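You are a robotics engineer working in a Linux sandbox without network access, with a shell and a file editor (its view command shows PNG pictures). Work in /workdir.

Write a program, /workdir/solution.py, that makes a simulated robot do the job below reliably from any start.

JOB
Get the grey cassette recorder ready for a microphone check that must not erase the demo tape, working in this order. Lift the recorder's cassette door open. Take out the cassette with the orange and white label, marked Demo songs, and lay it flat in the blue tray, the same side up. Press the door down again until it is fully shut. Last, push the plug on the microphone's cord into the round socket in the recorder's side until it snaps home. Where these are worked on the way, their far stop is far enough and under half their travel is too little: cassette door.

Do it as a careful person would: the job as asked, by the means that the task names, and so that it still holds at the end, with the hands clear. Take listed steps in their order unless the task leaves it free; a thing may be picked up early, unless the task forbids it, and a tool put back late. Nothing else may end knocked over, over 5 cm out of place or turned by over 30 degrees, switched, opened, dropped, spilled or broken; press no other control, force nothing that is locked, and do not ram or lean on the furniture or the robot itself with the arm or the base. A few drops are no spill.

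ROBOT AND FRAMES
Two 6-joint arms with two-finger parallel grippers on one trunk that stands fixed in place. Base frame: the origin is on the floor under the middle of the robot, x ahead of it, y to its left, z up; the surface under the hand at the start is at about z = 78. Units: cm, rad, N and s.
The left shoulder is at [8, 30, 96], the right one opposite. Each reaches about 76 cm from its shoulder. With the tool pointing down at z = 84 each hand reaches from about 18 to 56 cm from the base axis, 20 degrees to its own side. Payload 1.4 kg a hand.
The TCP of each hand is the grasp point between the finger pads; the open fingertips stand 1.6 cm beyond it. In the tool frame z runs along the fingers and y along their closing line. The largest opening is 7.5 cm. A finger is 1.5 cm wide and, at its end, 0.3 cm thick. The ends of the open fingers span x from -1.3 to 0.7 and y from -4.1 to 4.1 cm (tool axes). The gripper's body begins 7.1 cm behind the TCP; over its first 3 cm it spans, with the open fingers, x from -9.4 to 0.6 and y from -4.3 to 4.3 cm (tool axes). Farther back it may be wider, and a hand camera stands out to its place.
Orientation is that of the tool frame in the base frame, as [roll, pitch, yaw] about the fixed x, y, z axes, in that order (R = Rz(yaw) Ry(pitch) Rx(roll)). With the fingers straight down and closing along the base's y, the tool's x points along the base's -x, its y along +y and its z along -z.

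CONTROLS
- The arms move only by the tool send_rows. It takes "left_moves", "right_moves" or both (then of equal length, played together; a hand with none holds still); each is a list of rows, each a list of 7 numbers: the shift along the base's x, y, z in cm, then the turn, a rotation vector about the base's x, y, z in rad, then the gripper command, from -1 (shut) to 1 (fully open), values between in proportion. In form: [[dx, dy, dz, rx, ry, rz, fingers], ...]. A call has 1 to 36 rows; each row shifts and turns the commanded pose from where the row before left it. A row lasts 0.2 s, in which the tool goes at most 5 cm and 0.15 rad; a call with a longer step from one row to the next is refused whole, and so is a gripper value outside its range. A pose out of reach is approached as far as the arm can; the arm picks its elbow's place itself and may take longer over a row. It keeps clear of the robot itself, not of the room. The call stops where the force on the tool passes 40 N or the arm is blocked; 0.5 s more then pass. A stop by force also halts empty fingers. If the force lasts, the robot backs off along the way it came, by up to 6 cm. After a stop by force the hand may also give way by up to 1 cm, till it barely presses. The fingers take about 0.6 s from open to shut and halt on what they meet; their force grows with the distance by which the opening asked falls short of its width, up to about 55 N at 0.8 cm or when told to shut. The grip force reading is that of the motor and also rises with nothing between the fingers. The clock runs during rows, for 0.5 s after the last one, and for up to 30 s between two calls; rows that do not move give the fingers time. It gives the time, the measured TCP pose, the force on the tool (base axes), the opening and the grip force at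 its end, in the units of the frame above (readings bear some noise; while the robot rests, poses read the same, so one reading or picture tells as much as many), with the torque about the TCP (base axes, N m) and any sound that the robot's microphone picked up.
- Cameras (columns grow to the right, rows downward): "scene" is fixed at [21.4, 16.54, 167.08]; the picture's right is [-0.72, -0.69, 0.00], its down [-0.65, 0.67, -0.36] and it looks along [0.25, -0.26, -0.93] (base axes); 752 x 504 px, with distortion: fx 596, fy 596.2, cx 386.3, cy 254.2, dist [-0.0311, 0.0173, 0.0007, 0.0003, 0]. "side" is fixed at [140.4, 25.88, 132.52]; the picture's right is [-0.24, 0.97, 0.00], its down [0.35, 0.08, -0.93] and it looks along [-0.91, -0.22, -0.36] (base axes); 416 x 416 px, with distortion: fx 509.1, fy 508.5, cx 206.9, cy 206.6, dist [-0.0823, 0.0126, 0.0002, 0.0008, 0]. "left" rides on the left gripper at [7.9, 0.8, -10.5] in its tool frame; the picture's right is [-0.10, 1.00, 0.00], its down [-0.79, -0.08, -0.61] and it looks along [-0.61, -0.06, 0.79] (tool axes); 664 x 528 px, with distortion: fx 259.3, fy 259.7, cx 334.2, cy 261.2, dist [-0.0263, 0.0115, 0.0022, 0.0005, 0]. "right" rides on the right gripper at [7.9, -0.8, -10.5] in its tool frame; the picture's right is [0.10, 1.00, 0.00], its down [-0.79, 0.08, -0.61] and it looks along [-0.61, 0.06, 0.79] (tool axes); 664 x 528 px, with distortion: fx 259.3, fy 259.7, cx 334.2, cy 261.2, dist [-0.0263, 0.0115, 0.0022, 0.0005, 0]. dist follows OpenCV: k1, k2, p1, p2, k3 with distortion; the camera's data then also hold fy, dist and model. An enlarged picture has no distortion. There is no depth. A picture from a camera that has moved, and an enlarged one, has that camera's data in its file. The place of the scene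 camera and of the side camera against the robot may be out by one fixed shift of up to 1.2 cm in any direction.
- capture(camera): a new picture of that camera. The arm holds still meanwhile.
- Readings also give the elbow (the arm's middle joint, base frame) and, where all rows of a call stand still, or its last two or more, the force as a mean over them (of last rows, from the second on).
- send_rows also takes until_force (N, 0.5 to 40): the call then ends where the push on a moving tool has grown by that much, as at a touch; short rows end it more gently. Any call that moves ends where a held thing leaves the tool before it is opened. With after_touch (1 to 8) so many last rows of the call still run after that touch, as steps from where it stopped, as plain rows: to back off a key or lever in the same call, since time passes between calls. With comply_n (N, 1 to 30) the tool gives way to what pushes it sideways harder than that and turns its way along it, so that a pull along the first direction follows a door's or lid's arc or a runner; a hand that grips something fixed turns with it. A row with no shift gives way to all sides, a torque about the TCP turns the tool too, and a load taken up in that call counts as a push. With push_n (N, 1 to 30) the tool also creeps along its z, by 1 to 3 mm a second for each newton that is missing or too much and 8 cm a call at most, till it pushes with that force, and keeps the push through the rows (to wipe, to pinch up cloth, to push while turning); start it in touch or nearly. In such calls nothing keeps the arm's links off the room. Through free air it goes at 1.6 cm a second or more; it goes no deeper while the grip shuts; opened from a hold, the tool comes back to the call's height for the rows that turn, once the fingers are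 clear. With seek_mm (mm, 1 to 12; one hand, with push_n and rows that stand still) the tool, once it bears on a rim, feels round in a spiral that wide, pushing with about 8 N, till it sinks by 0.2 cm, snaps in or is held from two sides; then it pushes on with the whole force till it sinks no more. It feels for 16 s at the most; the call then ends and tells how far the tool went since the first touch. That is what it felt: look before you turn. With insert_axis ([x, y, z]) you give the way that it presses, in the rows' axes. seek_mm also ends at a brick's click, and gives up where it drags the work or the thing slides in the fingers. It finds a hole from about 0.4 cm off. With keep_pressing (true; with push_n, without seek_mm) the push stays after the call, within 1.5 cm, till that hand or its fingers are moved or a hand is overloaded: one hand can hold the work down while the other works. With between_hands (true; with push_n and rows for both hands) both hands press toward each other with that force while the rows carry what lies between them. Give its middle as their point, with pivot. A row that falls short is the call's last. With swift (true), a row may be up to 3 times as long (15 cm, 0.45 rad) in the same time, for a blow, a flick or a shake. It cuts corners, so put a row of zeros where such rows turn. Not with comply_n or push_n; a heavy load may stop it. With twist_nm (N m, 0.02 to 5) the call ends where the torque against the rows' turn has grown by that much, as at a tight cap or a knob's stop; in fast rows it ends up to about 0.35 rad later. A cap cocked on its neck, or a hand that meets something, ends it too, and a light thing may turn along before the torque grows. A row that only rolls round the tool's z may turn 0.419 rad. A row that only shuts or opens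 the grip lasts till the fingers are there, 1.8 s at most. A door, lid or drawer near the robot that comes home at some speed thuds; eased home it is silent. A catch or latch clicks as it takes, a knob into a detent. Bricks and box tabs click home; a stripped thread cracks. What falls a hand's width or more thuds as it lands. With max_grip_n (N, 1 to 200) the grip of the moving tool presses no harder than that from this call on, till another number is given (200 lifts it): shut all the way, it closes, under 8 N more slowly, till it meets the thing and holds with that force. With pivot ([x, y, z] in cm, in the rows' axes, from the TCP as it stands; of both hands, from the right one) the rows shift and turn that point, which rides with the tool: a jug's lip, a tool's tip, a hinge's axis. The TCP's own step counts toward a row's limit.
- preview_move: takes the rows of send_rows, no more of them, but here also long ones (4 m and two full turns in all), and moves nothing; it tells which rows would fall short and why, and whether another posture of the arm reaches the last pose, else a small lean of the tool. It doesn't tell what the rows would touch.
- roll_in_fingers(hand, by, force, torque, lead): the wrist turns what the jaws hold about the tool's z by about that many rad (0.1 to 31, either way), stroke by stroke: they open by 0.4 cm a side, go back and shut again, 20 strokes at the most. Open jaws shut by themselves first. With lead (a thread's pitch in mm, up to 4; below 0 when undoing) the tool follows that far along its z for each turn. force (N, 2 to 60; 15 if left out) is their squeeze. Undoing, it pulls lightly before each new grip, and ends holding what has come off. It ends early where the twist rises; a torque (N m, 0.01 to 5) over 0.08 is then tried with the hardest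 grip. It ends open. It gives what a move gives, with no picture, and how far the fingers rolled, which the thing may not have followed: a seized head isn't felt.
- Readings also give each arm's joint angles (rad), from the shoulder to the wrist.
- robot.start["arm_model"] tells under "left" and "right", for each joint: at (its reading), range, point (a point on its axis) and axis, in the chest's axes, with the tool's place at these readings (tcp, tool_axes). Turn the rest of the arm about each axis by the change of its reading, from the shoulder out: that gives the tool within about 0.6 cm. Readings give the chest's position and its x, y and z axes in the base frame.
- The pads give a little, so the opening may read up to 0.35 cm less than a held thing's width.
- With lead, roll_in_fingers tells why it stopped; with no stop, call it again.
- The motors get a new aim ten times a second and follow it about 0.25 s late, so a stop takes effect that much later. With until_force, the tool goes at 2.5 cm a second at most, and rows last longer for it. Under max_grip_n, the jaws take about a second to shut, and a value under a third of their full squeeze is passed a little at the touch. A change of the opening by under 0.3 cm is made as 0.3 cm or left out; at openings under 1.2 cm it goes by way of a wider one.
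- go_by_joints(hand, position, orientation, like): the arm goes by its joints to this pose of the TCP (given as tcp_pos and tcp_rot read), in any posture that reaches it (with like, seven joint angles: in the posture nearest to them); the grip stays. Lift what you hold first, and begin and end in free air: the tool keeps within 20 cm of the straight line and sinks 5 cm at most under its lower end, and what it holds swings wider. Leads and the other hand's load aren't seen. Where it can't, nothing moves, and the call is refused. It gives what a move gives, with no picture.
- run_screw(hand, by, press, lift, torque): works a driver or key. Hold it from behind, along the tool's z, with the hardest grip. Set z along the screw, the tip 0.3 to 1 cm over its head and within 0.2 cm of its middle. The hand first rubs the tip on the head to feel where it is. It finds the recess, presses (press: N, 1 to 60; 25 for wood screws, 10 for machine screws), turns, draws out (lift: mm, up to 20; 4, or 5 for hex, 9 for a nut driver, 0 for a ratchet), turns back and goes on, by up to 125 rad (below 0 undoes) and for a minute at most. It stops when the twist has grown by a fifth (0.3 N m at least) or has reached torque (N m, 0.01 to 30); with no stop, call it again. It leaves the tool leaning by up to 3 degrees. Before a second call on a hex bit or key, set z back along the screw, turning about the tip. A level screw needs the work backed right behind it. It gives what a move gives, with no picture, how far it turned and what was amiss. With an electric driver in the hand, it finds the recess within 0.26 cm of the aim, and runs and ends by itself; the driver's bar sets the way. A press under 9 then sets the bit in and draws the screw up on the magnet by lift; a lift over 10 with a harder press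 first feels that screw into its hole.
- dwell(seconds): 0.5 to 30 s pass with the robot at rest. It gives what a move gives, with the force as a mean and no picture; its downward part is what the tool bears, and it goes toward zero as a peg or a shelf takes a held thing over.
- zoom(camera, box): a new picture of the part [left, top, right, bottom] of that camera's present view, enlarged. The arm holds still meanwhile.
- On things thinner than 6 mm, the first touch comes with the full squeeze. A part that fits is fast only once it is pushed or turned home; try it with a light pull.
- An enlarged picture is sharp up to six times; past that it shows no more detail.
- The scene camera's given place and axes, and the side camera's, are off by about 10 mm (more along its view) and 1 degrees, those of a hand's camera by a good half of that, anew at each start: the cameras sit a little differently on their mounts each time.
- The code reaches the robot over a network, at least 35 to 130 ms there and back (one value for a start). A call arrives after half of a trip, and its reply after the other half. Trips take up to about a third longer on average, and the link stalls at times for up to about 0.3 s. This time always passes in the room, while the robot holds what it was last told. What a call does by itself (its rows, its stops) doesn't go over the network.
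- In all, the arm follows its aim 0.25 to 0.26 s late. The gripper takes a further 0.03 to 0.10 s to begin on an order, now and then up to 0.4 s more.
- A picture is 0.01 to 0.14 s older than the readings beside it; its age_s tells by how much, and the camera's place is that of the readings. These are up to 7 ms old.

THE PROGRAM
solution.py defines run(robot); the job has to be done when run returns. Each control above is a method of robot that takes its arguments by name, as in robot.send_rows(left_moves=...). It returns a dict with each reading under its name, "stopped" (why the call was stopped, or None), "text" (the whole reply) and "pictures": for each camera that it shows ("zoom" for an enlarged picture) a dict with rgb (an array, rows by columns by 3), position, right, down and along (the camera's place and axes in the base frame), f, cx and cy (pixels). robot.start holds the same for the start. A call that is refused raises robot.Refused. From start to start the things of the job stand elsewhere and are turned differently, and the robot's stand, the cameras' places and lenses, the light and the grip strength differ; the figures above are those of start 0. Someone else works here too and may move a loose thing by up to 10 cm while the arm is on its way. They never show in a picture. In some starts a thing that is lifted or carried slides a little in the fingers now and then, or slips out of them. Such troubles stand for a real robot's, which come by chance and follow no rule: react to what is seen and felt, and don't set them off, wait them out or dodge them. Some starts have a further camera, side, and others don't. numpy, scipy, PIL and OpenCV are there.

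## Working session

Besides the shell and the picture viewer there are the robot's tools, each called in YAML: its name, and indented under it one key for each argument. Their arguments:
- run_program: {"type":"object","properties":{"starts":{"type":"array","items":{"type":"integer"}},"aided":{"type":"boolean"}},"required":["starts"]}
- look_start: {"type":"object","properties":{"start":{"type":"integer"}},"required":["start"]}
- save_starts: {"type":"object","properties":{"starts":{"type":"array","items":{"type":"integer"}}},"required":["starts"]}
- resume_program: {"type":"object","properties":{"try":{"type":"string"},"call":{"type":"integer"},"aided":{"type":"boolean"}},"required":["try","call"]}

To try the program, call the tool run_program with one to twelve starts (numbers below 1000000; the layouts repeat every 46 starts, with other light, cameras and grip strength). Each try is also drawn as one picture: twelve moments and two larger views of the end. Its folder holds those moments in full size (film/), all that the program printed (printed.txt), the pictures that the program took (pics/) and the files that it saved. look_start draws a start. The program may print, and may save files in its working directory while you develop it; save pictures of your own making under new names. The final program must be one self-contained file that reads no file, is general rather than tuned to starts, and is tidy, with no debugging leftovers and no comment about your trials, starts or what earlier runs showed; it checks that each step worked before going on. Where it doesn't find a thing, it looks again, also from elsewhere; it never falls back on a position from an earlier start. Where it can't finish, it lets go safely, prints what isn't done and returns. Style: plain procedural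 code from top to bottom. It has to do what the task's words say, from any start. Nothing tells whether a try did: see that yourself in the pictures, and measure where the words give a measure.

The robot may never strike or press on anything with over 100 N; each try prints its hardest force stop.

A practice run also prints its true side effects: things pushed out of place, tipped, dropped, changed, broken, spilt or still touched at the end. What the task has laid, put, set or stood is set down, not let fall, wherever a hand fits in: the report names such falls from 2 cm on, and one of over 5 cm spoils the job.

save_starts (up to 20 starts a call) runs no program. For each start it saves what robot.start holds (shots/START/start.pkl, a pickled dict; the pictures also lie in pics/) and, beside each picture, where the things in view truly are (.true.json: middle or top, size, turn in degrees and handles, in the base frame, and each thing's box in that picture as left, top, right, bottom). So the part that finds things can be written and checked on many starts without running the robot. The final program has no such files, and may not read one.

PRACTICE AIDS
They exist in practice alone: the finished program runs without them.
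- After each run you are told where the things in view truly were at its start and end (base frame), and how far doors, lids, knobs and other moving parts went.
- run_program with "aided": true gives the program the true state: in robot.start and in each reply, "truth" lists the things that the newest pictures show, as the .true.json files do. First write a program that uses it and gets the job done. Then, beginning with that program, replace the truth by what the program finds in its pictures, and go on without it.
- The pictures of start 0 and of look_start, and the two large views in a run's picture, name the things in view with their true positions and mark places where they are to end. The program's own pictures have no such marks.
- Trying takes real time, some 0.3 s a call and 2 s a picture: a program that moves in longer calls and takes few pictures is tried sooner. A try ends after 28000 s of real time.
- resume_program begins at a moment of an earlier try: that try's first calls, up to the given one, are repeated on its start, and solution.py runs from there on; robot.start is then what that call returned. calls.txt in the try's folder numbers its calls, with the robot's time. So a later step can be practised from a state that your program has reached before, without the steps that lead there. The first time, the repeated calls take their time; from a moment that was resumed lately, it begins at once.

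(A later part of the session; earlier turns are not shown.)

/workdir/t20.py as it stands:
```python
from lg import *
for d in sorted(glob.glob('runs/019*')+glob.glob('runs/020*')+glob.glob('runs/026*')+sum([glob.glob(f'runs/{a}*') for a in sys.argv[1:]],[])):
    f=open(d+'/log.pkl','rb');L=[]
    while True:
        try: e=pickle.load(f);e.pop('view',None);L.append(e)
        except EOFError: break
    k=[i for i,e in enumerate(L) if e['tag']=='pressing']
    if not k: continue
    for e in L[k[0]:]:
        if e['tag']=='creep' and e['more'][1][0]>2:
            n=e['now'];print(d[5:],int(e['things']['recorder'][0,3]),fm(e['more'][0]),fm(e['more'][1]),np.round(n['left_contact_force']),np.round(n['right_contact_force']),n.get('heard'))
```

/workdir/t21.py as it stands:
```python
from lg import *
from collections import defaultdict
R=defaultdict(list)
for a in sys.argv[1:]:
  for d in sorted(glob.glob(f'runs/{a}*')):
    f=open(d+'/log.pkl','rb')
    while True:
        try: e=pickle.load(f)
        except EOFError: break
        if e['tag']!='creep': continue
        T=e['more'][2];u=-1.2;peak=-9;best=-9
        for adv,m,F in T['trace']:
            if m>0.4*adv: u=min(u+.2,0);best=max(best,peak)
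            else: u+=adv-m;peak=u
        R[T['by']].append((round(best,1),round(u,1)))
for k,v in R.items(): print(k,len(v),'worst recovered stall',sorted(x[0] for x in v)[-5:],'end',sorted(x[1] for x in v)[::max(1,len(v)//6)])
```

run_program:
  starts: [14,15,16,17,18,19,20,21]

```text
start 14: the program ran to its end; ended at 353 s after 355 calls; force stops 0; side effects: none; picture: runs/028_start14/film.png
truly, at the start (base frame, cm): cassette door middle [69.0, 2.6, 83.8], turned to -0.0 degrees (shut 0.0, open 100.0); cassette tape middle [68.9, 1.4, 84.5], turned 152.0 degrees; blue battery tray middle [56.5, -24.2, 78.7], turned 17.0 degrees; microphone plug middle [52.2, 5.1, 78.6], turned -100.0 degrees; recorder microphone socket middle [61.5, 2.0, 80.4], turned -90.0 degrees; microphone cord middle [50.6, 24.4, 79.0]; microphone middle [63.6, 47.8, 79.9], turned 145.0 degrees; recorder record button middle [63.9, -5.6, 83.2], slid to -0.0 (shut 0.0, open 0.3); recorder play button middle [67.3, -5.6, 83.2], slid to -0.0 (shut 0.0, open 0.3); tempo weight middle [75.4, 41.7, 92.2], slid to 4.0 (shut 0.0, open 8.5); usb stick middle [75.6, -37.5, 78.4], turned 90.0 degrees; recorder mains cord middle [75.9, 19.1, 81.5]; usb stick middle [75.6, -41.0, 78.4], turned 90.0 degrees; metronome pendulum middle [75.3, 44.8, 82.1], turned to 16.8 degrees (shut -36.0, open 36.0); cassette recorder middle [69.0, 5.0, 80.5], turned 0.0 degrees; recorder rewind button middle [70.7, -5.6, 83.2], slid to -0.0 (shut 0.0, open 0.3)
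truly, at the end (base frame, cm): cassette door middle [70.0, 2.3, 83.8], turned to -0.0 degrees (shut 0.0, open 100.0); cassette tape middle [56.7, -24.1, 78.8], turned -163.0 degrees; blue battery tray middle [56.4, -24.2, 78.7], turned 16.0 degrees; microphone plug middle [60.6, 1.2, 80.4], turned -87.0 degrees; recorder microphone socket middle [62.6, 1.3, 80.4], turned -87.0 degrees; microphone cord middle [57.2, 19.5, 78.7]; microphone middle [67.1, 45.0, 79.9], turned -132.0 degrees; tempo weight middle [75.4, 41.7, 92.2], slid to 4.0 (shut 0.0, open 8.5); recorder record button middle [65.4, -6.1, 83.2], slid to -0.0 (shut 0.0, open 0.3); metronome catch middle [73.4, 43.4, 81.5], slid to 1.59 (shut 0.0, open 1.6); metronome pendulum middle [75.3, 44.8, 82.1], turned to 16.8 degrees (shut -36.0, open 36.0)
truly, parts that move: cassette door turns from 0 (shut) to 100 (open) degrees: -0 at the start, -0 to 97.7 on the way, -0 at the end; recorder record button slides from 0 (shut) to 3 (open) mm: -0 at the start, -0 to -0 on the way, -0 at the end; recorder play button slides from 0 (shut) to 3 (open) mm: -0 at the start, -0 to -0 on the way, -0 at the end; tempo weight slides from 0 (shut) to 85 (open) mm: 40 at the start, 40 to 40 on the way, 40 at the end; metronome pendulum turns from -36 (shut) to 36 (open) degrees: 16.8 at the start, 16.8 to 16.8 on the way, 16.8 at the end; recorder rewind button slides from 0 (shut) to 3 (open) mm: -0 at the start, -0 to -0 on the way, -0 at the end; recorder volume knob turns from 0 (shut) to 270 (open) degrees: 135 at the start, 135 to 135 on the way, 135 at the end; recorder stop button slides from 0 (shut) to 3 (open) mm: -0 at the start, -0 to -0 on the way, -0 at the end

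start 15: the program ran to its end; ended at 336 s after 319 calls; force stops 0; side effects: none; picture: runs/028_start15/film.png
truly, at the start (base frame, cm): cassette door middle [54.0, 7.6, 83.8], turned to -0.0 degrees (shut 0.0, open 100.0); cassette tape middle [54.5, 7.7, 84.5], turned -89.0 degrees; blue battery tray middle [50.3, -19.7, 78.7], turned 76.0 degrees; microphone plug middle [37.2, 10.1, 78.6], turned -100.0 degrees; recorder microphone socket middle [46.5, 7.0, 80.4], turned -90.0 degrees; microphone cord middle [35.6, 29.4, 79.0]; recorder mains cord middle [60.9, 24.1, 81.5]; usb stick middle [60.6, -32.5, 78.4], turned 90.0 degrees; usb stick middle [60.6, -36.0, 78.4], turned 90.0 degrees; cassette recorder middle [54.0, 10.0, 80.5], turned 0.0 degrees; rechargeable battery middle [64.0, -27.0, 78.7], turned -180.0 degrees; tempo weight middle [60.4, 46.7, 92.2], slid to 4.0 (shut 0.0, open 8.5); rechargeable battery middle [64.0, -23.0, 78.7], turned -180.0 degrees; microphone middle [48.6, 52.8, 79.9], turned 145.0 degrees; rechargeable battery middle [64.0, -20.0, 78.7], turned -180.0 degrees; metronome pendulum middle [60.3, 49.8, 82.1], turned to 16.8 degrees (shut -36.0, open 36.0)
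truly, at the end (base frame, cm): cassette door middle [54.0, 7.6, 83.8], turned to -0.0 degrees (shut 0.0, open 100.0); cassette tape middle [50.0, -19.8, 78.8], turned 74.0 degrees; blue battery tray middle [49.8, -19.9, 78.7], turned 76.0 degrees; microphone plug middle [44.5, 7.0, 80.4], turned -90.0 degrees; recorder microphone socket middle [46.5, 7.0, 80.4], turned -90.0 degrees; microphone cord middle [41.4, 24.9, 78.7]; tempo weight middle [60.4, 46.8, 92.2], slid to 4.0 (shut 0.0, open 8.5); usb stick middle [60.6, -36.0, 78.4], turned 90.0 degrees; usb stick middle [60.6, -32.5, 78.4], turned 90.0 degrees; microphone middle [52.2, 50.0, 79.9], turned -86.0 degrees; recorder mains cord middle [60.9, 24.1, 81.5]; metronome catch middle [58.4, 48.4, 81.5], slid to 1.59 (shut 0.0, open 1.6); metronome pendulum middle [60.3, 49.8, 82.1], turned to 16.8 degrees (shut -36.0, open 36.0); rechargeable battery middle [64.0, -27.0, 78.7], turned -180.0 degrees; cassette recorder middle [54.0, 10.0, 80.5], turned 0.0 degrees; rechargeable battery middle [64.0, -23.0, 78.7], turned -180.0 degrees
truly, parts that move: cassette door turns from 0 (shut) to 100 (open) degrees: -0 at the start, -0 to 98 on the way, -0 at the end; tempo weight slides from 0 (shut) to 85 (open) mm: 40 at the start, 40 to 40 on the way, 40 at the end; metronome pendulum turns from -36 (shut) to 36 (open) degrees: 16.8 at the start, 16.8 to 16.8 on the way, 16.8 at the end; recorder record button slides from 0 (shut) to 3 (open) mm: -0 at the start, -0 to -0 on the way, -0 at the end; recorder play button slides from 0 (shut) to 3 (open) mm: -0 at the start, -0 to -0 on the way, -0 at the end; recorder rewind button slides from 0 (shut) to 3 (open) mm: -0 at the start, -0 to -0 on the way, -0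 at the end; recorder volume knob turns from 0 (shut) to 270 (open) degrees: 135 at the start, 135 to 135 on the way, 135 at the end; recorder stop button slides from 0 (shut) to 3 (open) mm: -0 at the start, -0 to -0 on the way, -0 at the end

start 16: the program ran to its end; ended at 338 s after 332 calls; force stops 0; side effects: none; picture: runs/028_start16/film.png
truly, at the start (base frame, cm): cassette door middle [59.0, 7.6, 83.8], turned to -0.0 degrees (shut 0.0, open 100.0); cassette tape middle [58.4, 6.8, 84.5], turned -10.0 degrees; blue battery tray middle [56.6, -23.2, 78.7], turned -34.0 degrees; microphone plug middle [42.2, 10.1, 78.6], turned -100.0 degrees; recorder microphone socket middle [51.5, 7.0, 80.4], turned -90.0 degrees; microphone cord middle [40.6, 29.4, 79.0]; recorder mains cord middle [65.9, 24.1, 81.5]; usb stick middle [65.6, -32.5, 78.4], turned 90.0 degrees; usb stick middle [65.6, -36.0, 78.4], turned 90.0 degrees; cassette recorder middle [59.0, 10.0, 80.5], turned 0.0 degrees; microphone middle [53.6, 52.8, 79.9], turned 145.0 degrees; tempo weight middle [65.4, 46.7, 92.2], slid to 4.0 (shut 0.0, open 8.5); rechargeable battery middle [69.0, -27.0, 78.7], turned -180.0 degrees; rechargeable battery middle [69.0, -23.0, 78.7], turned -180.0 degrees; rechargeable battery middle [69.0, -20.0, 78.7], turned -180.0 degrees; metronome pendulum middle [65.3, 49.8, 82.1], turned to 16.8 degrees (shut -36.0, open 36.0)
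truly, at the end (base frame, cm): cassette door middle [59.0, 7.6, 83.8], turned to -0.0 degrees (shut 0.0, open 100.0); cassette tape middle [56.6, -23.3, 78.8], turned -35.0 degrees; blue battery tray middle [56.5, -23.2, 78.7], turned -34.0 degrees; microphone plug middle [49.5, 7.0, 80.4], turned -90.0 degrees; recorder microphone socket middle [51.5, 7.0, 80.4], turned -90.0 degrees; microphone cord middle [46.4, 24.9, 78.7]; usb stick middle [65.6, -36.0, 78.4], turned 90.0 degrees; usb stick middle [65.6, -32.5, 78.4], turned 90.0 degrees; recorder mains cord middle [65.9, 24.1, 81.5]; cassette recorder middle [59.0, 10.0, 80.5], turned 0.0 degrees; rechargeable battery middle [69.0, -27.0, 78.7], turned -180.0 degrees; rechargeable battery middle [69.0, -23.0, 78.7], turned -180.0 degrees; rechargeable battery middle [69.0, -20.0, 78.7], turned -180.0 degrees; recorder record button middle [53.9, -0.6, 83.2], slid to -0.0 (shut 0.0, open 0.3); metronome winding key middle [71.5, 42.9, 83.0], turned to -0.0 degrees (shut 0.0, open 360.0); recorder play button middle [57.3, -0.6, 83.2], slid to -0.0 (shut 0.0, open 0.3)
truly, parts that move: cassette door turns from 0 (shut) to 100 (open) degrees: -0 at the start, -0 to 96.9 on the way, -0 at the end; tempo weight slides from 0 (shut) to 85 (open) mm: 40 at the start, 40 to 40 on the way, 40 at the end; metronome pendulum turns from -36 (shut) to 36 (open) degrees: 16.8 at the start, 16.8 to 16.8 on the way, 16.8 at the end; recorder record button slides from 0 (shut) to 3 (open) mm: -0 at the start, -0 to -0 on the way, -0 at the end; recorder play button slides from 0 (shut) to 3 (open) mm: -0 at the start, -0 to -0 on the way, -0 at the end; recorder rewind button slides from 0 (shut) to 3 (open) mm: -0 at the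 start, -0 to -0 on the way, -0 at the end; recorder volume knob turns from 0 (shut) to 270 (open) degrees: 135 at the start, 135 to 135 on the way, 135 at the end; recorder stop button slides from 0 (shut) to 3 (open) mm: -0 at the start, -0 to -0 on the way, -0 at the end

start 17: the program ran to its end; ended at 316 s after 322 calls; force stops 0; side effects: none; picture: runs/028_start17/film.png
truly, at the start (base frame, cm): cassette door middle [64.0, 7.6, 83.8], turned to -0.0 degrees (shut 0.0, open 100.0); cassette tape middle [65.4, 7.1, 84.5], turned 166.0 degrees; blue battery tray middle [55.4, -14.2, 78.7], turned -14.0 degrees; microphone plug middle [47.2, 10.1, 78.6], turned -100.0 degrees; recorder microphone socket middle [56.5, 7.0, 80.4], turned -90.0 degrees; microphone cord middle [45.6, 29.4, 79.0]; cassette recorder middle [64.0, 10.0, 80.5], turned 0.0 degrees; recorder mains cord middle [70.9, 24.1, 81.5]; usb stick middle [70.6, -32.5, 78.4], turned 90.0 degrees; microphone middle [58.6, 52.8, 79.9], turned 145.0 degrees; usb stick middle [70.6, -36.0, 78.4], turned 90.0 degrees; metronome catch middle [68.4, 48.4, 81.5], slid to 1.59 (shut 0.0, open 1.6); tempo weight middle [70.4, 46.7, 92.2], slid to 4.0 (shut 0.0, open 8.5); recorder record button middle [58.9, -0.6, 83.2], slid to -0.0 (shut 0.0, open 0.3); rechargeable battery middle [74.0, -27.0, 78.7], turned -180.0 degrees; rechargeable battery middle [74.0, -23.0, 78.7], turned -180.0 degrees
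truly, at the end (base frame, cm): cassette door middle [64.1, 7.6, 83.8], turned to -0.0 degrees (shut 0.0, open 100.0); cassette tape middle [55.9, -14.9, 78.8], turned 165.0 degrees; blue battery tray middle [55.2, -14.5, 78.7], turned -14.0 degrees; microphone plug middle [54.6, 7.0, 80.4], turned -90.0 degrees; recorder microphone socket middle [56.6, 7.0, 80.4], turned -90.0 degrees; microphone cord middle [51.4, 24.9, 78.7]; microphone middle [62.2, 50.0, 79.9], turned -85.0 degrees; tempo weight middle [70.4, 46.8, 92.2], slid to 4.0 (shut 0.0, open 8.5); recorder mains cord middle [70.9, 24.1, 81.5]; cassette recorder middle [64.0, 10.0, 80.5], turned 0.0 degrees; metronome catch middle [68.4, 48.4, 81.5], slid to 1.59 (shut 0.0, open 1.6); usb stick middle [70.6, -32.5, 78.4], turned 90.0 degrees; usb stick middle [70.6, -36.0, 78.4], turned 90.0 degrees; metronome pendulum middle [70.3, 49.8, 82.1], turned to 16.8 degrees (shut -36.0, open 36.0); recorder record button middle [59.0, -0.6, 83.2], slid to -0.0 (shut 0.0, open 0.3); rechargeable battery middle [74.0, -27.0, 78.7], turned -180.0 degrees
truly, parts that move: cassette door turns from 0 (shut) to 100 (open) degrees: -0 at the start, -0 to 99.4 on the way, -0 at the end; metronome catch slides from 0 (shut) to 16 (open) mm: 15.9 at the start, 15.9 to 15.9 on the way, 15.9 at the end; tempo weight slides from 0 (shut) to 85 (open) mm: 40 at the start, 40 to 40 on the way, 40 at the end; recorder record button slides from 0 (shut) to 3 (open) mm: -0 at the start, -0 to -0 on the way, -0 at the end; recorder play button slides from 0 (shut) to 3 (open) mm: -0 at the start, -0 to -0 on the way, -0 at the end; recorder rewind button slides from 0 (shut) to 3 (open) mm: -0 at the start, -0 to -0 on the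 way, -0 at the end; recorder volume knob turns from 0 (shut) to 270 (open) degrees: 135 at the start, 135 to 135 on the way, 135 at the end; recorder stop button slides from 0 (shut) to 3 (open) mm: -0 at the start, -0 to -0 on the way, -0 at the end

start 18: the program ran to its end; ended at 327 s after 302 calls; force stops 0; side effects: none; picture: runs/028_start18/film.png
truly, at the start (base frame, cm): cassette door middle [59.0, 12.6, 83.8], turned to -0.0 degrees (shut 0.0, open 100.0); cassette tape middle [59.2, 12.0, 84.5], turned 92.0 degrees; blue battery tray middle [51.5, -16.4, 78.7], turned -110.0 degrees; microphone plug middle [42.2, 15.1, 78.6], turned -100.0 degrees; recorder microphone socket middle [51.5, 12.0, 80.4], turned -90.0 degrees; microphone cord middle [40.6, 34.4, 79.0]; cassette recorder middle [59.0, 15.0, 80.5], turned 0.0 degrees; recorder mains cord middle [65.9, 29.1, 81.5]; usb stick middle [65.6, -31.0, 78.4], turned 90.0 degrees; usb stick middle [65.6, -27.5, 78.4], turned 90.0 degrees; recorder record button middle [53.9, 4.4, 83.2], slid to -0.0 (shut 0.0, open 0.3); recorder play button middle [57.3, 4.4, 83.2], slid to -0.0 (shut 0.0, open 0.3); rechargeable battery middle [69.0, -22.0, 78.7], turned -180.0 degrees; rechargeable battery middle [69.0, -18.0, 78.7], turned -180.0 degrees; recorder rewind button middle [60.7, 4.4, 83.2], slid to -0.0 (shut 0.0, open 0.3); recorder volume knob middle [64.2, 7.0, 83.7], turned to 135.0 degrees (shut 0.0, open 270.0)
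truly, at the end (base frame, cm): cassette door middle [59.1, 12.8, 84.8], turned to 11.6 degrees (shut 0.0, open 100.0); cassette tape middle [60.0, 17.5, 84.5], turned 90.0 degrees; blue battery tray middle [51.5, -16.4, 78.7], turned -110.0 degrees; microphone plug middle [42.2, 15.1, 78.6], turned -100.0 degrees; recorder microphone socket middle [51.6, 12.0, 80.4], turned -90.0 degrees; microphone cord middle [40.6, 34.4, 79.0]; cassette recorder middle [59.1, 15.0, 80.5], turned 0.0 degrees; recorder mains cord middle [65.9, 29.2, 81.5]; recorder record button middle [54.0, 4.4, 83.2], slid to -0.0 (shut 0.0, open 0.3); recorder play button middle [57.4, 4.4, 83.2], slid to -0.0 (shut 0.0, open 0.3); usb stick middle [65.6, -31.0, 78.4], turned 90.0 degrees; usb stick middle [65.6, -27.5, 78.4], turned 90.0 degrees; recorder rewind button middle [60.8, 4.4, 83.2], slid to -0.0 (shut 0.0, open 0.3); recorder volume knob middle [64.3, 7.1, 83.7], turned to 135.0 degrees (shut 0.0, open 270.0); recorder stop button middle [64.2, 4.5, 83.2], slid to -0.0 (shut 0.0, open 0.3); rechargeable battery middle [69.0, -22.0, 78.7], turned -180.0 degrees
truly, parts that move: cassette door turns from 0 (shut) to 100 (open) degrees: -0 at the start, -0 to 36.4 on the way, 11.6 at the end; recorder record button slides from 0 (shut) to 3 (open) mm: -0 at the start, -0 to -0 on the way, -0 at the end; recorder play button slides from 0 (shut) to 3 (open) mm: -0 at the start, -0 to -0 on the way, -0 at the end; recorder rewind button slides from 0 (shut) to 3 (open) mm: -0 at the start, -0 to -0 on the way, -0 at the end; recorder volume knob turns from 0 (shut) to 270 (open) degrees: 135 at the start, 135 to 135 on the way, 135 at the end; tempo weight slides from 0 (shut) to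 85 (open) mm: 40 at the start, 40 to 40 on the way, 40 at the end; recorder stop button slides from 0 (shut) to 3 (open) mm: -0 at the start, -0 to -0 on the way, -0 at the end
Stopped: 5 attempts failed. Not done: open the door, lay the cassette in the tray, shut the door, plug the microphone in.

start 19: the program ran to its end; ended at 701 s after 711 calls; force stops 0; side effects: none; picture: runs/028_start19/film.png
truly, at the start (base frame, cm): cassette door middle [64.0, 7.6, 83.8], turned to -0.0 degrees (shut 0.0, open 100.0); cassette tape middle [66.3, 7.9, 84.5], turned -72.0 degrees; blue battery tray middle [59.5, -15.2, 78.7], turned 148.0 degrees; microphone plug middle [47.2, 10.1, 78.6], turned -100.0 degrees; recorder microphone socket middle [56.5, 7.0, 80.4], turned -90.0 degrees; microphone cord middle [45.6, 29.4, 79.0]; microphone middle [58.6, 52.8, 79.9], turned 145.0 degrees; usb stick middle [70.6, -32.5, 78.4], turned 90.0 degrees; cassette recorder middle [64.0, 10.0, 80.5], turned 0.0 degrees; recorder mains cord middle [70.9, 24.1, 81.5]; usb stick middle [70.6, -36.0, 78.4], turned 90.0 degrees; tempo weight middle [70.4, 46.7, 92.2], slid to 4.0 (shut 0.0, open 8.5); recorder record button middle [58.9, -0.6, 83.2], slid to -0.0 (shut 0.0, open 0.3); rechargeable battery middle [74.0, -27.0, 78.7], turned -180.0 degrees; rechargeable battery middle [74.0, -23.0, 78.7], turned -180.0 degrees; metronome pendulum middle [70.3, 49.8, 82.1], turned to 16.8 degrees (shut -36.0, open 36.0)
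truly, at the end (base frame, cm): cassette door middle [64.0, 7.6, 83.8], turned to -0.0 degrees (shut 0.0, open 100.0); cassette tape middle [59.8, -15.2, 78.8], turned -32.0 degrees; blue battery tray middle [59.5, -15.1, 78.7], turned 147.0 degrees; microphone plug middle [54.5, 7.0, 80.4], turned -90.0 degrees; recorder microphone socket middle [56.5, 7.0, 80.4], turned -90.0 degrees; microphone cord middle [51.4, 24.9, 78.7]; microphone middle [62.2, 50.0, 79.9], turned -90.0 degrees; usb stick middle [70.6, -32.5, 78.4], turned 90.0 degrees; usb stick middle [70.6, -36.0, 78.4], turned 90.0 degrees; recorder mains cord middle [70.9, 24.1, 81.5]; cassette recorder middle [64.0, 10.0, 80.5], turned 0.0 degrees; recorder record button middle [58.9, -0.6, 83.2], slid to -0.0 (shut 0.0, open 0.3); rechargeable battery middle [74.0, -27.0, 78.7], turned -180.0 degrees; rechargeable battery middle [74.0, -23.0, 78.7], turned -180.0 degrees; recorder play button middle [62.3, -0.6, 83.2], slid to -0.0 (shut 0.0, open 0.3); metronome winding key middle [76.5, 42.9, 83.0], turned to -0.0 degrees (shut 0.0, open 360.0)
truly, parts that move: cassette door turns from 0 (shut) to 100 (open) degrees: -0 at the start, -0 to 98.3 on the way, -0 at the end; tempo weight slides from 0 (shut) to 85 (open) mm: 40 at the start, 40 to 40 on the way, 40 at the end; recorder record button slides from 0 (shut) to 3 (open) mm: -0 at the start, -0 to -0 on the way, -0 at the end; metronome pendulum turns from -36 (shut) to 36 (open) degrees: 16.8 at the start, 16.8 to 16.8 on the way, 16.8 at the end; recorder play button slides from 0 (shut) to 3 (open) mm: -0 at the start, -0 to -0 on the way, -0 at the end; recorder rewind button slides from 0 (shut) to 3 (open) mm: -0 at the start, -0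 to -0 on the way, -0 at the end; recorder volume knob turns from 0 (shut) to 270 (open) degrees: 135 at the start, 135 to 135 on the way, 135 at the end; recorder stop button slides from 0 (shut) to 3 (open) mm: -0 at the start, -0 to -0 on the way, -0 at the end
Stopped: the plug is nowhere to be seen. Not done: plug the microphone in.

start 20: the program ran to its end; ended at 699 s after 743 calls; force stops 0; side effects: none; picture: runs/028_start20/film.png
truly, at the start (base frame, cm): cassette door middle [69.0, 2.6, 83.8], turned to -0.0 degrees (shut 0.0, open 100.0); cassette tape middle [69.8, 2.8, 84.5], turned -9.0 degrees; blue battery tray middle [56.8, -17.1, 78.7], turned 48.0 degrees; microphone plug middle [52.2, 5.1, 78.6], turned -100.0 degrees; recorder microphone socket middle [61.5, 2.0, 80.4], turned -90.0 degrees; microphone cord middle [50.6, 24.4, 79.0]; microphone middle [63.6, 47.8, 79.9], turned 145.0 degrees; recorder record button middle [63.9, -5.6, 83.2], slid to -0.0 (shut 0.0, open 0.3); recorder play button middle [67.3, -5.6, 83.2], slid to -0.0 (shut 0.0, open 0.3); tempo weight middle [75.4, 41.7, 92.2], slid to 4.0 (shut 0.0, open 8.5); usb stick middle [75.6, -37.5, 78.4], turned 90.0 degrees; recorder mains cord middle [75.9, 19.1, 81.5]; usb stick middle [75.6, -41.0, 78.4], turned 90.0 degrees; metronome pendulum middle [75.3, 44.8, 82.1], turned to 16.8 degrees (shut -36.0, open 36.0); cassette recorder middle [69.0, 5.0, 80.5], turned 0.0 degrees; recorder rewind button middle [70.7, -5.6, 83.2], slid to -0.0 (shut 0.0, open 0.3)
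truly, at the end (base frame, cm): cassette door middle [71.1, 2.4, 83.8], turned to -0.0 degrees (shut 0.0, open 100.0); cassette tape middle [57.2, -16.9, 78.8], turned 47.0 degrees; blue battery tray middle [56.8, -17.1, 78.7], turned 48.0 degrees; microphone plug middle [61.7, 1.1, 80.4], turned -85.0 degrees; recorder microphone socket middle [63.7, 1.2, 80.4], turned -85.0 degrees; microphone cord middle [57.8, 19.3, 78.6]; microphone middle [67.2, 45.0, 79.9], turned -88.0 degrees; usb stick middle [75.6, -37.5, 78.4], turned 90.0 degrees; usb stick middle [75.6, -41.0, 78.4], turned 90.0 degrees; recorder mains cord middle [76.3, 19.2, 81.5]; recorder record button middle [66.7, -6.1, 83.2], slid to -0.0 (shut 0.0, open 0.3); rechargeable battery middle [79.0, -32.0, 78.7], turned -180.0 degrees
truly, parts that move: cassette door turns from 0 (shut) to 100 (open) degrees: -0 at the start, -0 to 99.5 on the way, -0 at the end; recorder record button slides from 0 (shut) to 3 (open) mm: -0 at the start, -0 to -0 on the way, -0 at the end; recorder play button slides from 0 (shut) to 3 (open) mm: -0 at the start, -0 to -0 on the way, -0 at the end; tempo weight slides from 0 (shut) to 85 (open) mm: 40 at the start, 40 to 40 on the way, 40 at the end; metronome pendulum turns from -36 (shut) to 36 (open) degrees: 16.8 at the start, 16.7 to 16.8 on the way, 16.7 at the end; recorder rewind button slides from 0 (shut) to 3 (open) mm: -0 at the start, -0 to -0 on the way, -0 at the end; recorder volume knob turns from 0 (shut) to 270 (open) degrees: 135 at the start, 135 to 135 on the way, 135 at the end; recorder stop button slides from 0 (shut) to 3 (open) mm: -0 at the start, -0 to -0 on the way, -0 at the end

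start 21: the program ran to its end; ended at 336 s after 324 calls; force stops 0; side effects: none; picture: runs/028_start21/film.png
truly, at the start (base frame, cm): cassette door middle [59.0, 7.6, 83.8], turned to -0.0 degrees (shut 0.0, open 100.0); cassette tape middle [56.9, 8.9, 84.5], turned -1.0 degrees; blue battery tray middle [51.4, -19.7, 78.7], turned 46.0 degrees; microphone plug middle [42.2, 10.1, 78.6], turned -100.0 degrees; recorder microphone socket middle [51.5, 7.0, 80.4], turned -90.0 degrees; microphone cord middle [40.6, 29.4, 79.0]; usb stick middle [65.6, -32.5, 78.4], turned 90.0 degrees; recorder mains cord middle [65.9, 24.1, 81.5]; usb stick middle [65.6, -36.0, 78.4], turned 90.0 degrees; cassette recorder middle [59.0, 10.0, 80.5], turned 0.0 degrees; microphone middle [53.6, 52.8, 79.9], turned 145.0 degrees; metronome catch middle [63.4, 48.4, 81.5], slid to 1.59 (shut 0.0, open 1.6); tempo weight middle [65.4, 46.7, 92.2], slid to 4.0 (shut 0.0, open 8.5); rechargeable battery middle [69.0, -27.0, 78.7], turned -180.0 degrees; rechargeable battery middle [69.0, -23.0, 78.7], turned -180.0 degrees; rechargeable battery middle [69.0, -20.0, 78.7], turned -180.0 degrees
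truly, at the end (base frame, cm): cassette door middle [59.0, 7.6, 83.8], turned to -0.0 degrees (shut 0.0, open 100.0); cassette tape middle [51.7, -19.7, 78.8], turned 46.0 degrees; blue battery tray middle [51.4, -19.8, 78.7], turned 47.0 degrees; microphone plug middle [49.5, 7.0, 80.4], turned -90.0 degrees; recorder microphone socket middle [51.5, 7.0, 80.4], turned -90.0 degrees; microphone cord middle [46.4, 24.9, 78.7]; microphone middle [57.2, 49.9, 79.9], turned -85.0 degrees; tempo weight middle [65.4, 46.8, 92.2], slid to 4.0 (shut 0.0, open 8.5); metronome catch middle [63.4, 48.4, 81.5], slid to 1.59 (shut 0.0, open 1.6); recorder mains cord middle [65.9, 24.1, 81.5]; usb stick middle [65.6, -32.5, 78.4], turned 90.0 degrees; metronome pendulum middle [65.3, 49.8, 82.1], turned to 16.8 degrees (shut -36.0, open 36.0); usb stick middle [65.6, -36.0, 78.4], turned 90.0 degrees; cassette recorder middle [59.0, 10.0, 80.5], turned 0.0 degrees; recorder record button middle [53.9, -0.6, 83.2], slid to -0.0 (shut 0.0, open 0.3); metronome winding key middle [71.5, 42.9, 83.0], turned to -0.0 degrees (shut 0.0, open 360.0)
truly, parts that move: cassette door turns from 0 (shut) to 100 (open) degrees: -0 at the start, -0 to 97.1 on the way, -0 at the end; metronome catch slides from 0 (shut) to 16 (open) mm: 15.9 at the start, 15.9 to 15.9 on the way, 15.9 at the end; tempo weight slides from 0 (shut) to 85 (open) mm: 40 at the start, 40 to 40 on the way, 40 at the end; recorder record button slides from 0 (shut) to 3 (open) mm: -0 at the start, -0 to -0 on the way, -0 at the end; recorder play button slides from 0 (shut) to 3 (open) mm: -0 at the start, -0 to -0 on the way, -0 at the end; recorder rewind button slides from 0 (shut) to 3 (open) mm: -0 at the start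, -0 to -0 on the way, -0 at the end; recorder volume knob turns from 0 (shut) to 270 (open) degrees: 135 at the start, 135 to 135 on the way, 135 at the end; recorder stop button slides from 0 (shut) to 3 (open) mm: -0 at the start, -0 to -0 on the way, -0 at the end
```

```bash
cd /workdir; python3 sm.py 028 | cut -c1-400; python3 t20.py 028 | grep ^028 | cut -c1-150
```

```text
028_start14 |3:find |6:clear left50 |21:open door98 |38:lay right25 |46:lay right15 tray[ 0.2 -0.   0.2] |64:shut 66:click door0 |72:plug press5N 86:snap[-19  10  12] 
028_start15 |3:find |6:clear left35 |19:open door98 |36:lay right15 45:SLID[ 0.29 -0.05  0.09] [ 0.  -0.6 -0.3] tray[ 0.  -0.1  0.2] |54:shut 56:click door0 |62:plug press6N 76:snap[-18  10  16] 
028_start16 |3:find |6:clear left30 |21:open 26:MISSr1.1 door96 |39:lay right15 |47:lay right15 tray[ 0.1 -0.1  0.1] |65:shut 67:click door0 |73:plug press6N 87:snap[-17  10  16] 
028_start17 |3:find |6:clear left40 |19:open door99 |36:lay right20 tray[ 0.6 -0.2  0.1] |54:shut 56:click door0 |62:plug press5N 76:snap[-19   8  14] 
028_start18 |3:find |6:clear left45 11:MISSl5.1 |14:open 18:MISSr1.1 door1 |24:open door14 |42:open door14 |60:open door13 |78:open door12 Stopped: 5 attempts failed. Not done: open the door, lay the cassette in the tray, shut the door, plug the microphone in.
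028_start19 |3:find |6:clear left65 15:SLID[-0.08  0.    0.23] [ 0.1 -3.   0. ] 18:SLID[-0.25 -0.    0.67] [-0.1 -8.4 -0. ] 20:SLID[-0.45 -0.    0.77] [ 0.1 -8.4 -0. ] 23:PUTBACK |26:clear left65 40:SLID[-0.05 -0.01  0.38] [-0.2 -6.4 -0.1] 42:SLID[-0.08  0.    0.32] [ 0.3 -3.   0. ] 45:PUTBACK |48:clear left60 58:SLID[0.01 0.   0.4 ] [ 0.1 -4.3 -0. ] 59:SLID[0.2  0.   1.06] [  0.1 -11.7   0. ] 61:
028_start20 |3:find |6:clear left60 16:stopped in row 2 (left hand): the held thing left the tool;  17:LOST |19:clear left55 30:SLID[-0.35 -0.04  1.56] [  0.2 -20.5  -0.2] 32:SLID[ 0.29 -0.    0.38] [-0.1 -3.1  0. ] |37:open 42:MISSr1.1 door0 |56:open 61:MISSr1.1 67:MISSr1.5 69:MISSr1.8 71:stopped in row 1 (right hand): the arm was blocked (hand on  door83 |77:open door100 |91:lay right30 tray[-0.
028_start21 |3:find |6:clear left25 |21:open 26:MISSr0.4 door98 |39:lay right15 tray[ 0.2 -0.1  0.2] |57:shut 59:click door0 |65:plug press6N 79:snap[-19   9  14] 
028_start14 69 [0.59 0.46 0.22] [ 0.6 -0.4  0.6] [3.48 0.48 0.22] [ 0.9 -8.4  5.3] [-19.  10.  12.] [1. 1. 5.] snap
028_start15 52 [1.82 0.28 0.23] [ 0.4 -1.6  0.9] [3.58 0.37 0.26] [ 2.  -7.6  4.4] [-18.  10.  16.] [ 2. -0.  6.] snap
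028_start16 59 [1.89 0.15 0.36] [ 0.6 -1.9  0.9] [3.48 0.17 0.36] [ 1.2 -8.5  4.6] [-17.  10.  16.] [2. 1. 6.] snap
028_start17 62 [1.65 0.21 0.34] [ 0.4 -1.8  1. ] [4.2  0.23 0.35] [  1.5 -10.8   4.8] [-19.   8.  14.] [1. 0. 5.] snap
028_start19 64 [1.59 0.25 0.08] [ 0.3 -1.7  0.8] [4.1  0.28 0.04] [ 1.8 -9.7  4.4] [-21.   8.  13.] [2. 2. 4.] snap
028_start20 67 [-0.04  0.44 -0.05] [ 0.1 -0.2  0.3] [ 2.78  0.37 -0.09] [ 0.4 -6.7  2.4] [-22.   6.   6.] [ 2.  1. -0.] None
028_start20 67 [ 0.    0.33 -0.13] [ 0.  -0.8  0.4] [ 2.69  0.34 -0.16] [ 0.6 -7.   2.5] [-17.   4.   6.] [ 1. -1. -0.] None
028_start20 69 [1.16 0.29 0.25] [ 0.1 -1.2  0.8] [3.93 0.55 0.29] [ 0.3 -9.2  4.7] [-20.   9.  11.] [3. 1. 5.] snap
028_start21 59 [1.86 0.13 0.28] [ 0.4 -1.5  0.9] [3.79 0.14 0.28] [ 1.7 -8.4  4.4] [-19.   9.  14.] [3. 1. 6.] snap
```

```bash
cd /workdir
python3 lg.py 028_start18 6:24 | cut -c1-170; python3 lg.py 028_start18 7 10 12 13 >/dev/null
```

```text
6 t17.1 STEP clear the door    
7 t21.4 cassette scene [49.33 21.78 78.34] y-90.5 0.23  
8 t24.9 look left [59.09 17.04 77.98] y-0.2 0.65 [0.09 0.02 0.  ] [ 0.3 -0.1  0. ]  
9 t24.9 cassette left [59.46 14.2  84.49] y92.3 0.76  
10 t29.4 plan  left 45.00  
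11 t35.0 MISS  left [ 1.93 -0.11  4.74] [ 0.2 -7.2  0.9]  
12 t35.0 look left [56.47 13.96 74.93] y-0.5 0.39 [1.75 3.72 2.76] [-2.4 -4.3  0.5]  
13 t35.0 cassette left [59.05 14.47 83.76] y92.3 0.82  
14 t35.0 STEP open the door    
15 t45.0 look right [58.87 16.99 79.14] y1.0 0.52 [ 0.21  0.48 -1.  ] [-0.9  0.  -1.1]  
16 t47.0 look right [59.32 17.15 78.01] y-0.3 0.55 [-0.08  0.03  0.01] [-0.2 -0.   0.1]  
17 t61.1 creep  [-0.26 -0.11 -1.61] [-0.7  1.   0.2] [-0.83 -0.74 -2.77] [-3.1  3.3 -0.1] glide/lift_tab  
18 t66.5 MISS  right [-0.46 -0.26 -0.96] [0.2 0.  0.2]  
19 t70.7 look right [59.39 16.92 78.11] y0.0 0.49 [-0.12  0.2  -0.12] [ 0.2  0.3 -0.2]  
20 t75.5 angle  0.64 1 [63 47 45 37 39 38 35 33 33 32 19 35 47]  
21 t75.5 door right [59.22 17.07 78.04] y-0.1  
22 t75.5 door scene [59.22 17.07 78.04] y-0.1  
23 t75.5 recorder scene [59.23 17.18 77.97] y-0.1 0.68  Traceback (most recent call last):
  File "/workdir/lg.py", line 32, in <module>
    else: grid([picture(int(i),L[int(i)]) for i in a],2,'v/d.png')
                ~~~~~~~^^^^^^^^^^^^^^^^^^
  File "/workdir/lg.py", line 20, in picture
    v=e['view'];t=e['tag'].split()[0];P=e['pose'];it=[]
      ~^^^^^^^^
KeyError: 'view'
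```

View /workdir/runs/028_start18/film.png

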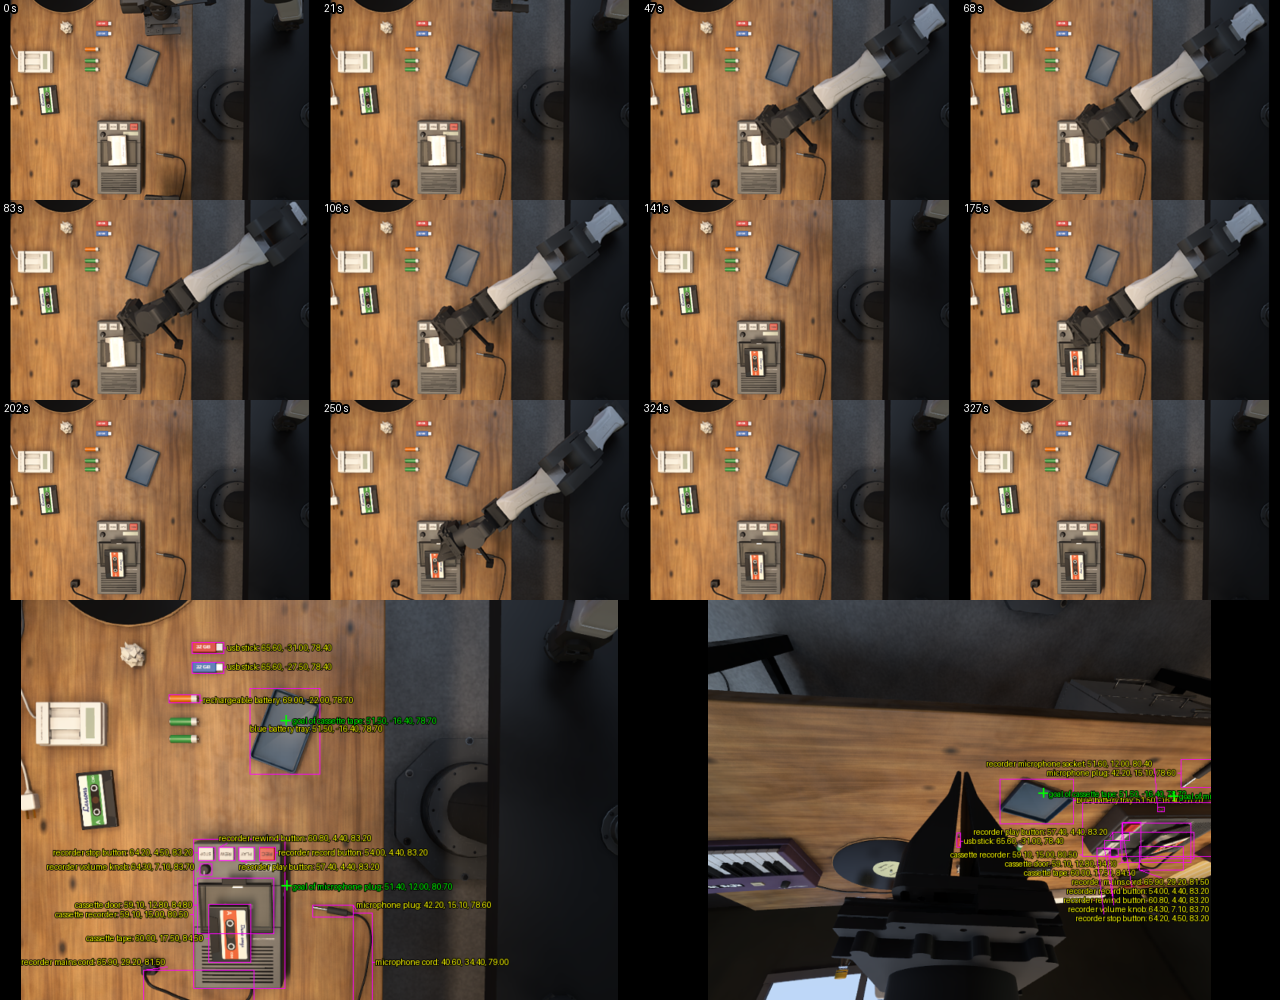

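```bash
cd /workdir; python3 sm.py 028_start19 | cut -c380-1200;  python3 sm.py 028_start20 | cut -c330-1200; python3 lg.py 028_start19 8:26 | cut -c1-150; python3 lg.py 028_start19 15 18 20 59 >/dev/null
```

```text
 0.1 -11.7   0. ] 61:SLID[ 0.05 -0.    0.37] [-0.1 -4.4 -0. ] 62:SLID[-0.13  0.    0.45] [ 0.1 -5.   0. ] 64:SLID[0.   0.   0.42] [ 0.2 -4.7  0. ] 65:SLID[ 0.21 -0.    0.98] [  0.  -11.1  -0. ] 67:PUTBACK |70:clear left60 80:SLID[ 0.1  -0.01  0.3 ] [-0.3 -3.6 -0. ] 81:SLID[0.09 0.   0.42] [-0.1 -5.2  0. ] |85:open door99 |102:lay right30 tray[0.2 0.1 0.1] |120:shut 122:click door0 |128:plug press4N 142:snap[-21   8  13] |147:plug Stopped: the plug is nowhere to be seen. Not done: plug the microphone in.
 was blocked (hand on  door83 |77:open door100 |91:lay right30 tray[-0.4  0.1  0.1] |109:shut 111:click door0 |117:plug 125:stopped in row 1 (right hand): the arm was blocked (hand on  press1N |142:plug press6N 156:snap[-20   9  11] 
8 t20.9 plan  left 65.00  
9 t26.5 look left [64.39 10.35 78.39] y-0.4 0.44 [-0.28 -0.52 -0.41] [ 0.2 -1.5  0.6]  
10 t26.5 cassette left [66.79  7.64 84.8 ] y-72.1 0.77  
11 t30.1 cassette near left [66.89  7.69 84.88] y-72.2 0.47 [-0.1  -0.06 -0.09] [0.1 0.1 0.1]  
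12 t37.6 creep  [0.01 0.02 0.24] [0.2 0.1 0.1] [-0.19  0.1  -0.1 ] [0.2 0.1 0.1] glide/pick_cassette  
13 t39.8 gripped    
14 t47.4 cassette held left [47.27  3.36 84.53] y0.7 0.53 [-0.2   0.01  0.19] [ 0.1 -2.   0.1]  
15 t48.9 cassette held left [48.05  2.46 81.24] y0.4 0.57 [-0.08  0.    0.23] [ 0.1 -3.   0. ]  
16 t58.0 creep  [-0.38  0.18 -2.08] [0.4 1.3 0.1] [-1.65  1.04 -1.98] [2.2 3.7 0.1] glide/set_down  
17 t62.9 cassette held left [47.7   3.08 84.31] y-0.2 0.55 [ 0.01  0.01 -0.2 ] [0.1 2.4 0. ]  
18 t65.1 cassette held left [48.7   2.36 82.25] y0.1 0.32 [-0.25 -0.    0.67] [-0.1 -8.4 -0. ]  
19 t74.6 creep  [-0.45  0.12 -2.03] [ 0.6  1.4 -0.1] [-1.55  0.93 -1.74] [ 2.1  3.5 -0.2] glide/set_down  
20 t80.1 cassette held left [47.3   3.38 84.73] y0.3 0.50 [-0.45 -0.    0.77] [ 0.1 -8.4 -0. ]  
21 t82.1 cassette held left [48.4   2.34 82.33] y0.2 0.47 [ 0.02  0.   -0.04] [0.  0.1 0. ]  
22 t91.8 creep  [-0.39  0.25 -2.  ] [ 0.8  1.4 -0.1] [-1.44  1.1  -1.76] [ 2.4  3.9 -0.1] glide/set_down  
23 t96.5 PUTBACK    
24 t115.9 creep  [-0.11  0.05 -0.41] [0.8 0.7 0.3] [-0.58  0.41 -3.15] [2.4 3.9 1.3] glide/set_down  
25 t126.0 recorder scene [64.49  9.89 78.01] y0.2 0.70  
```

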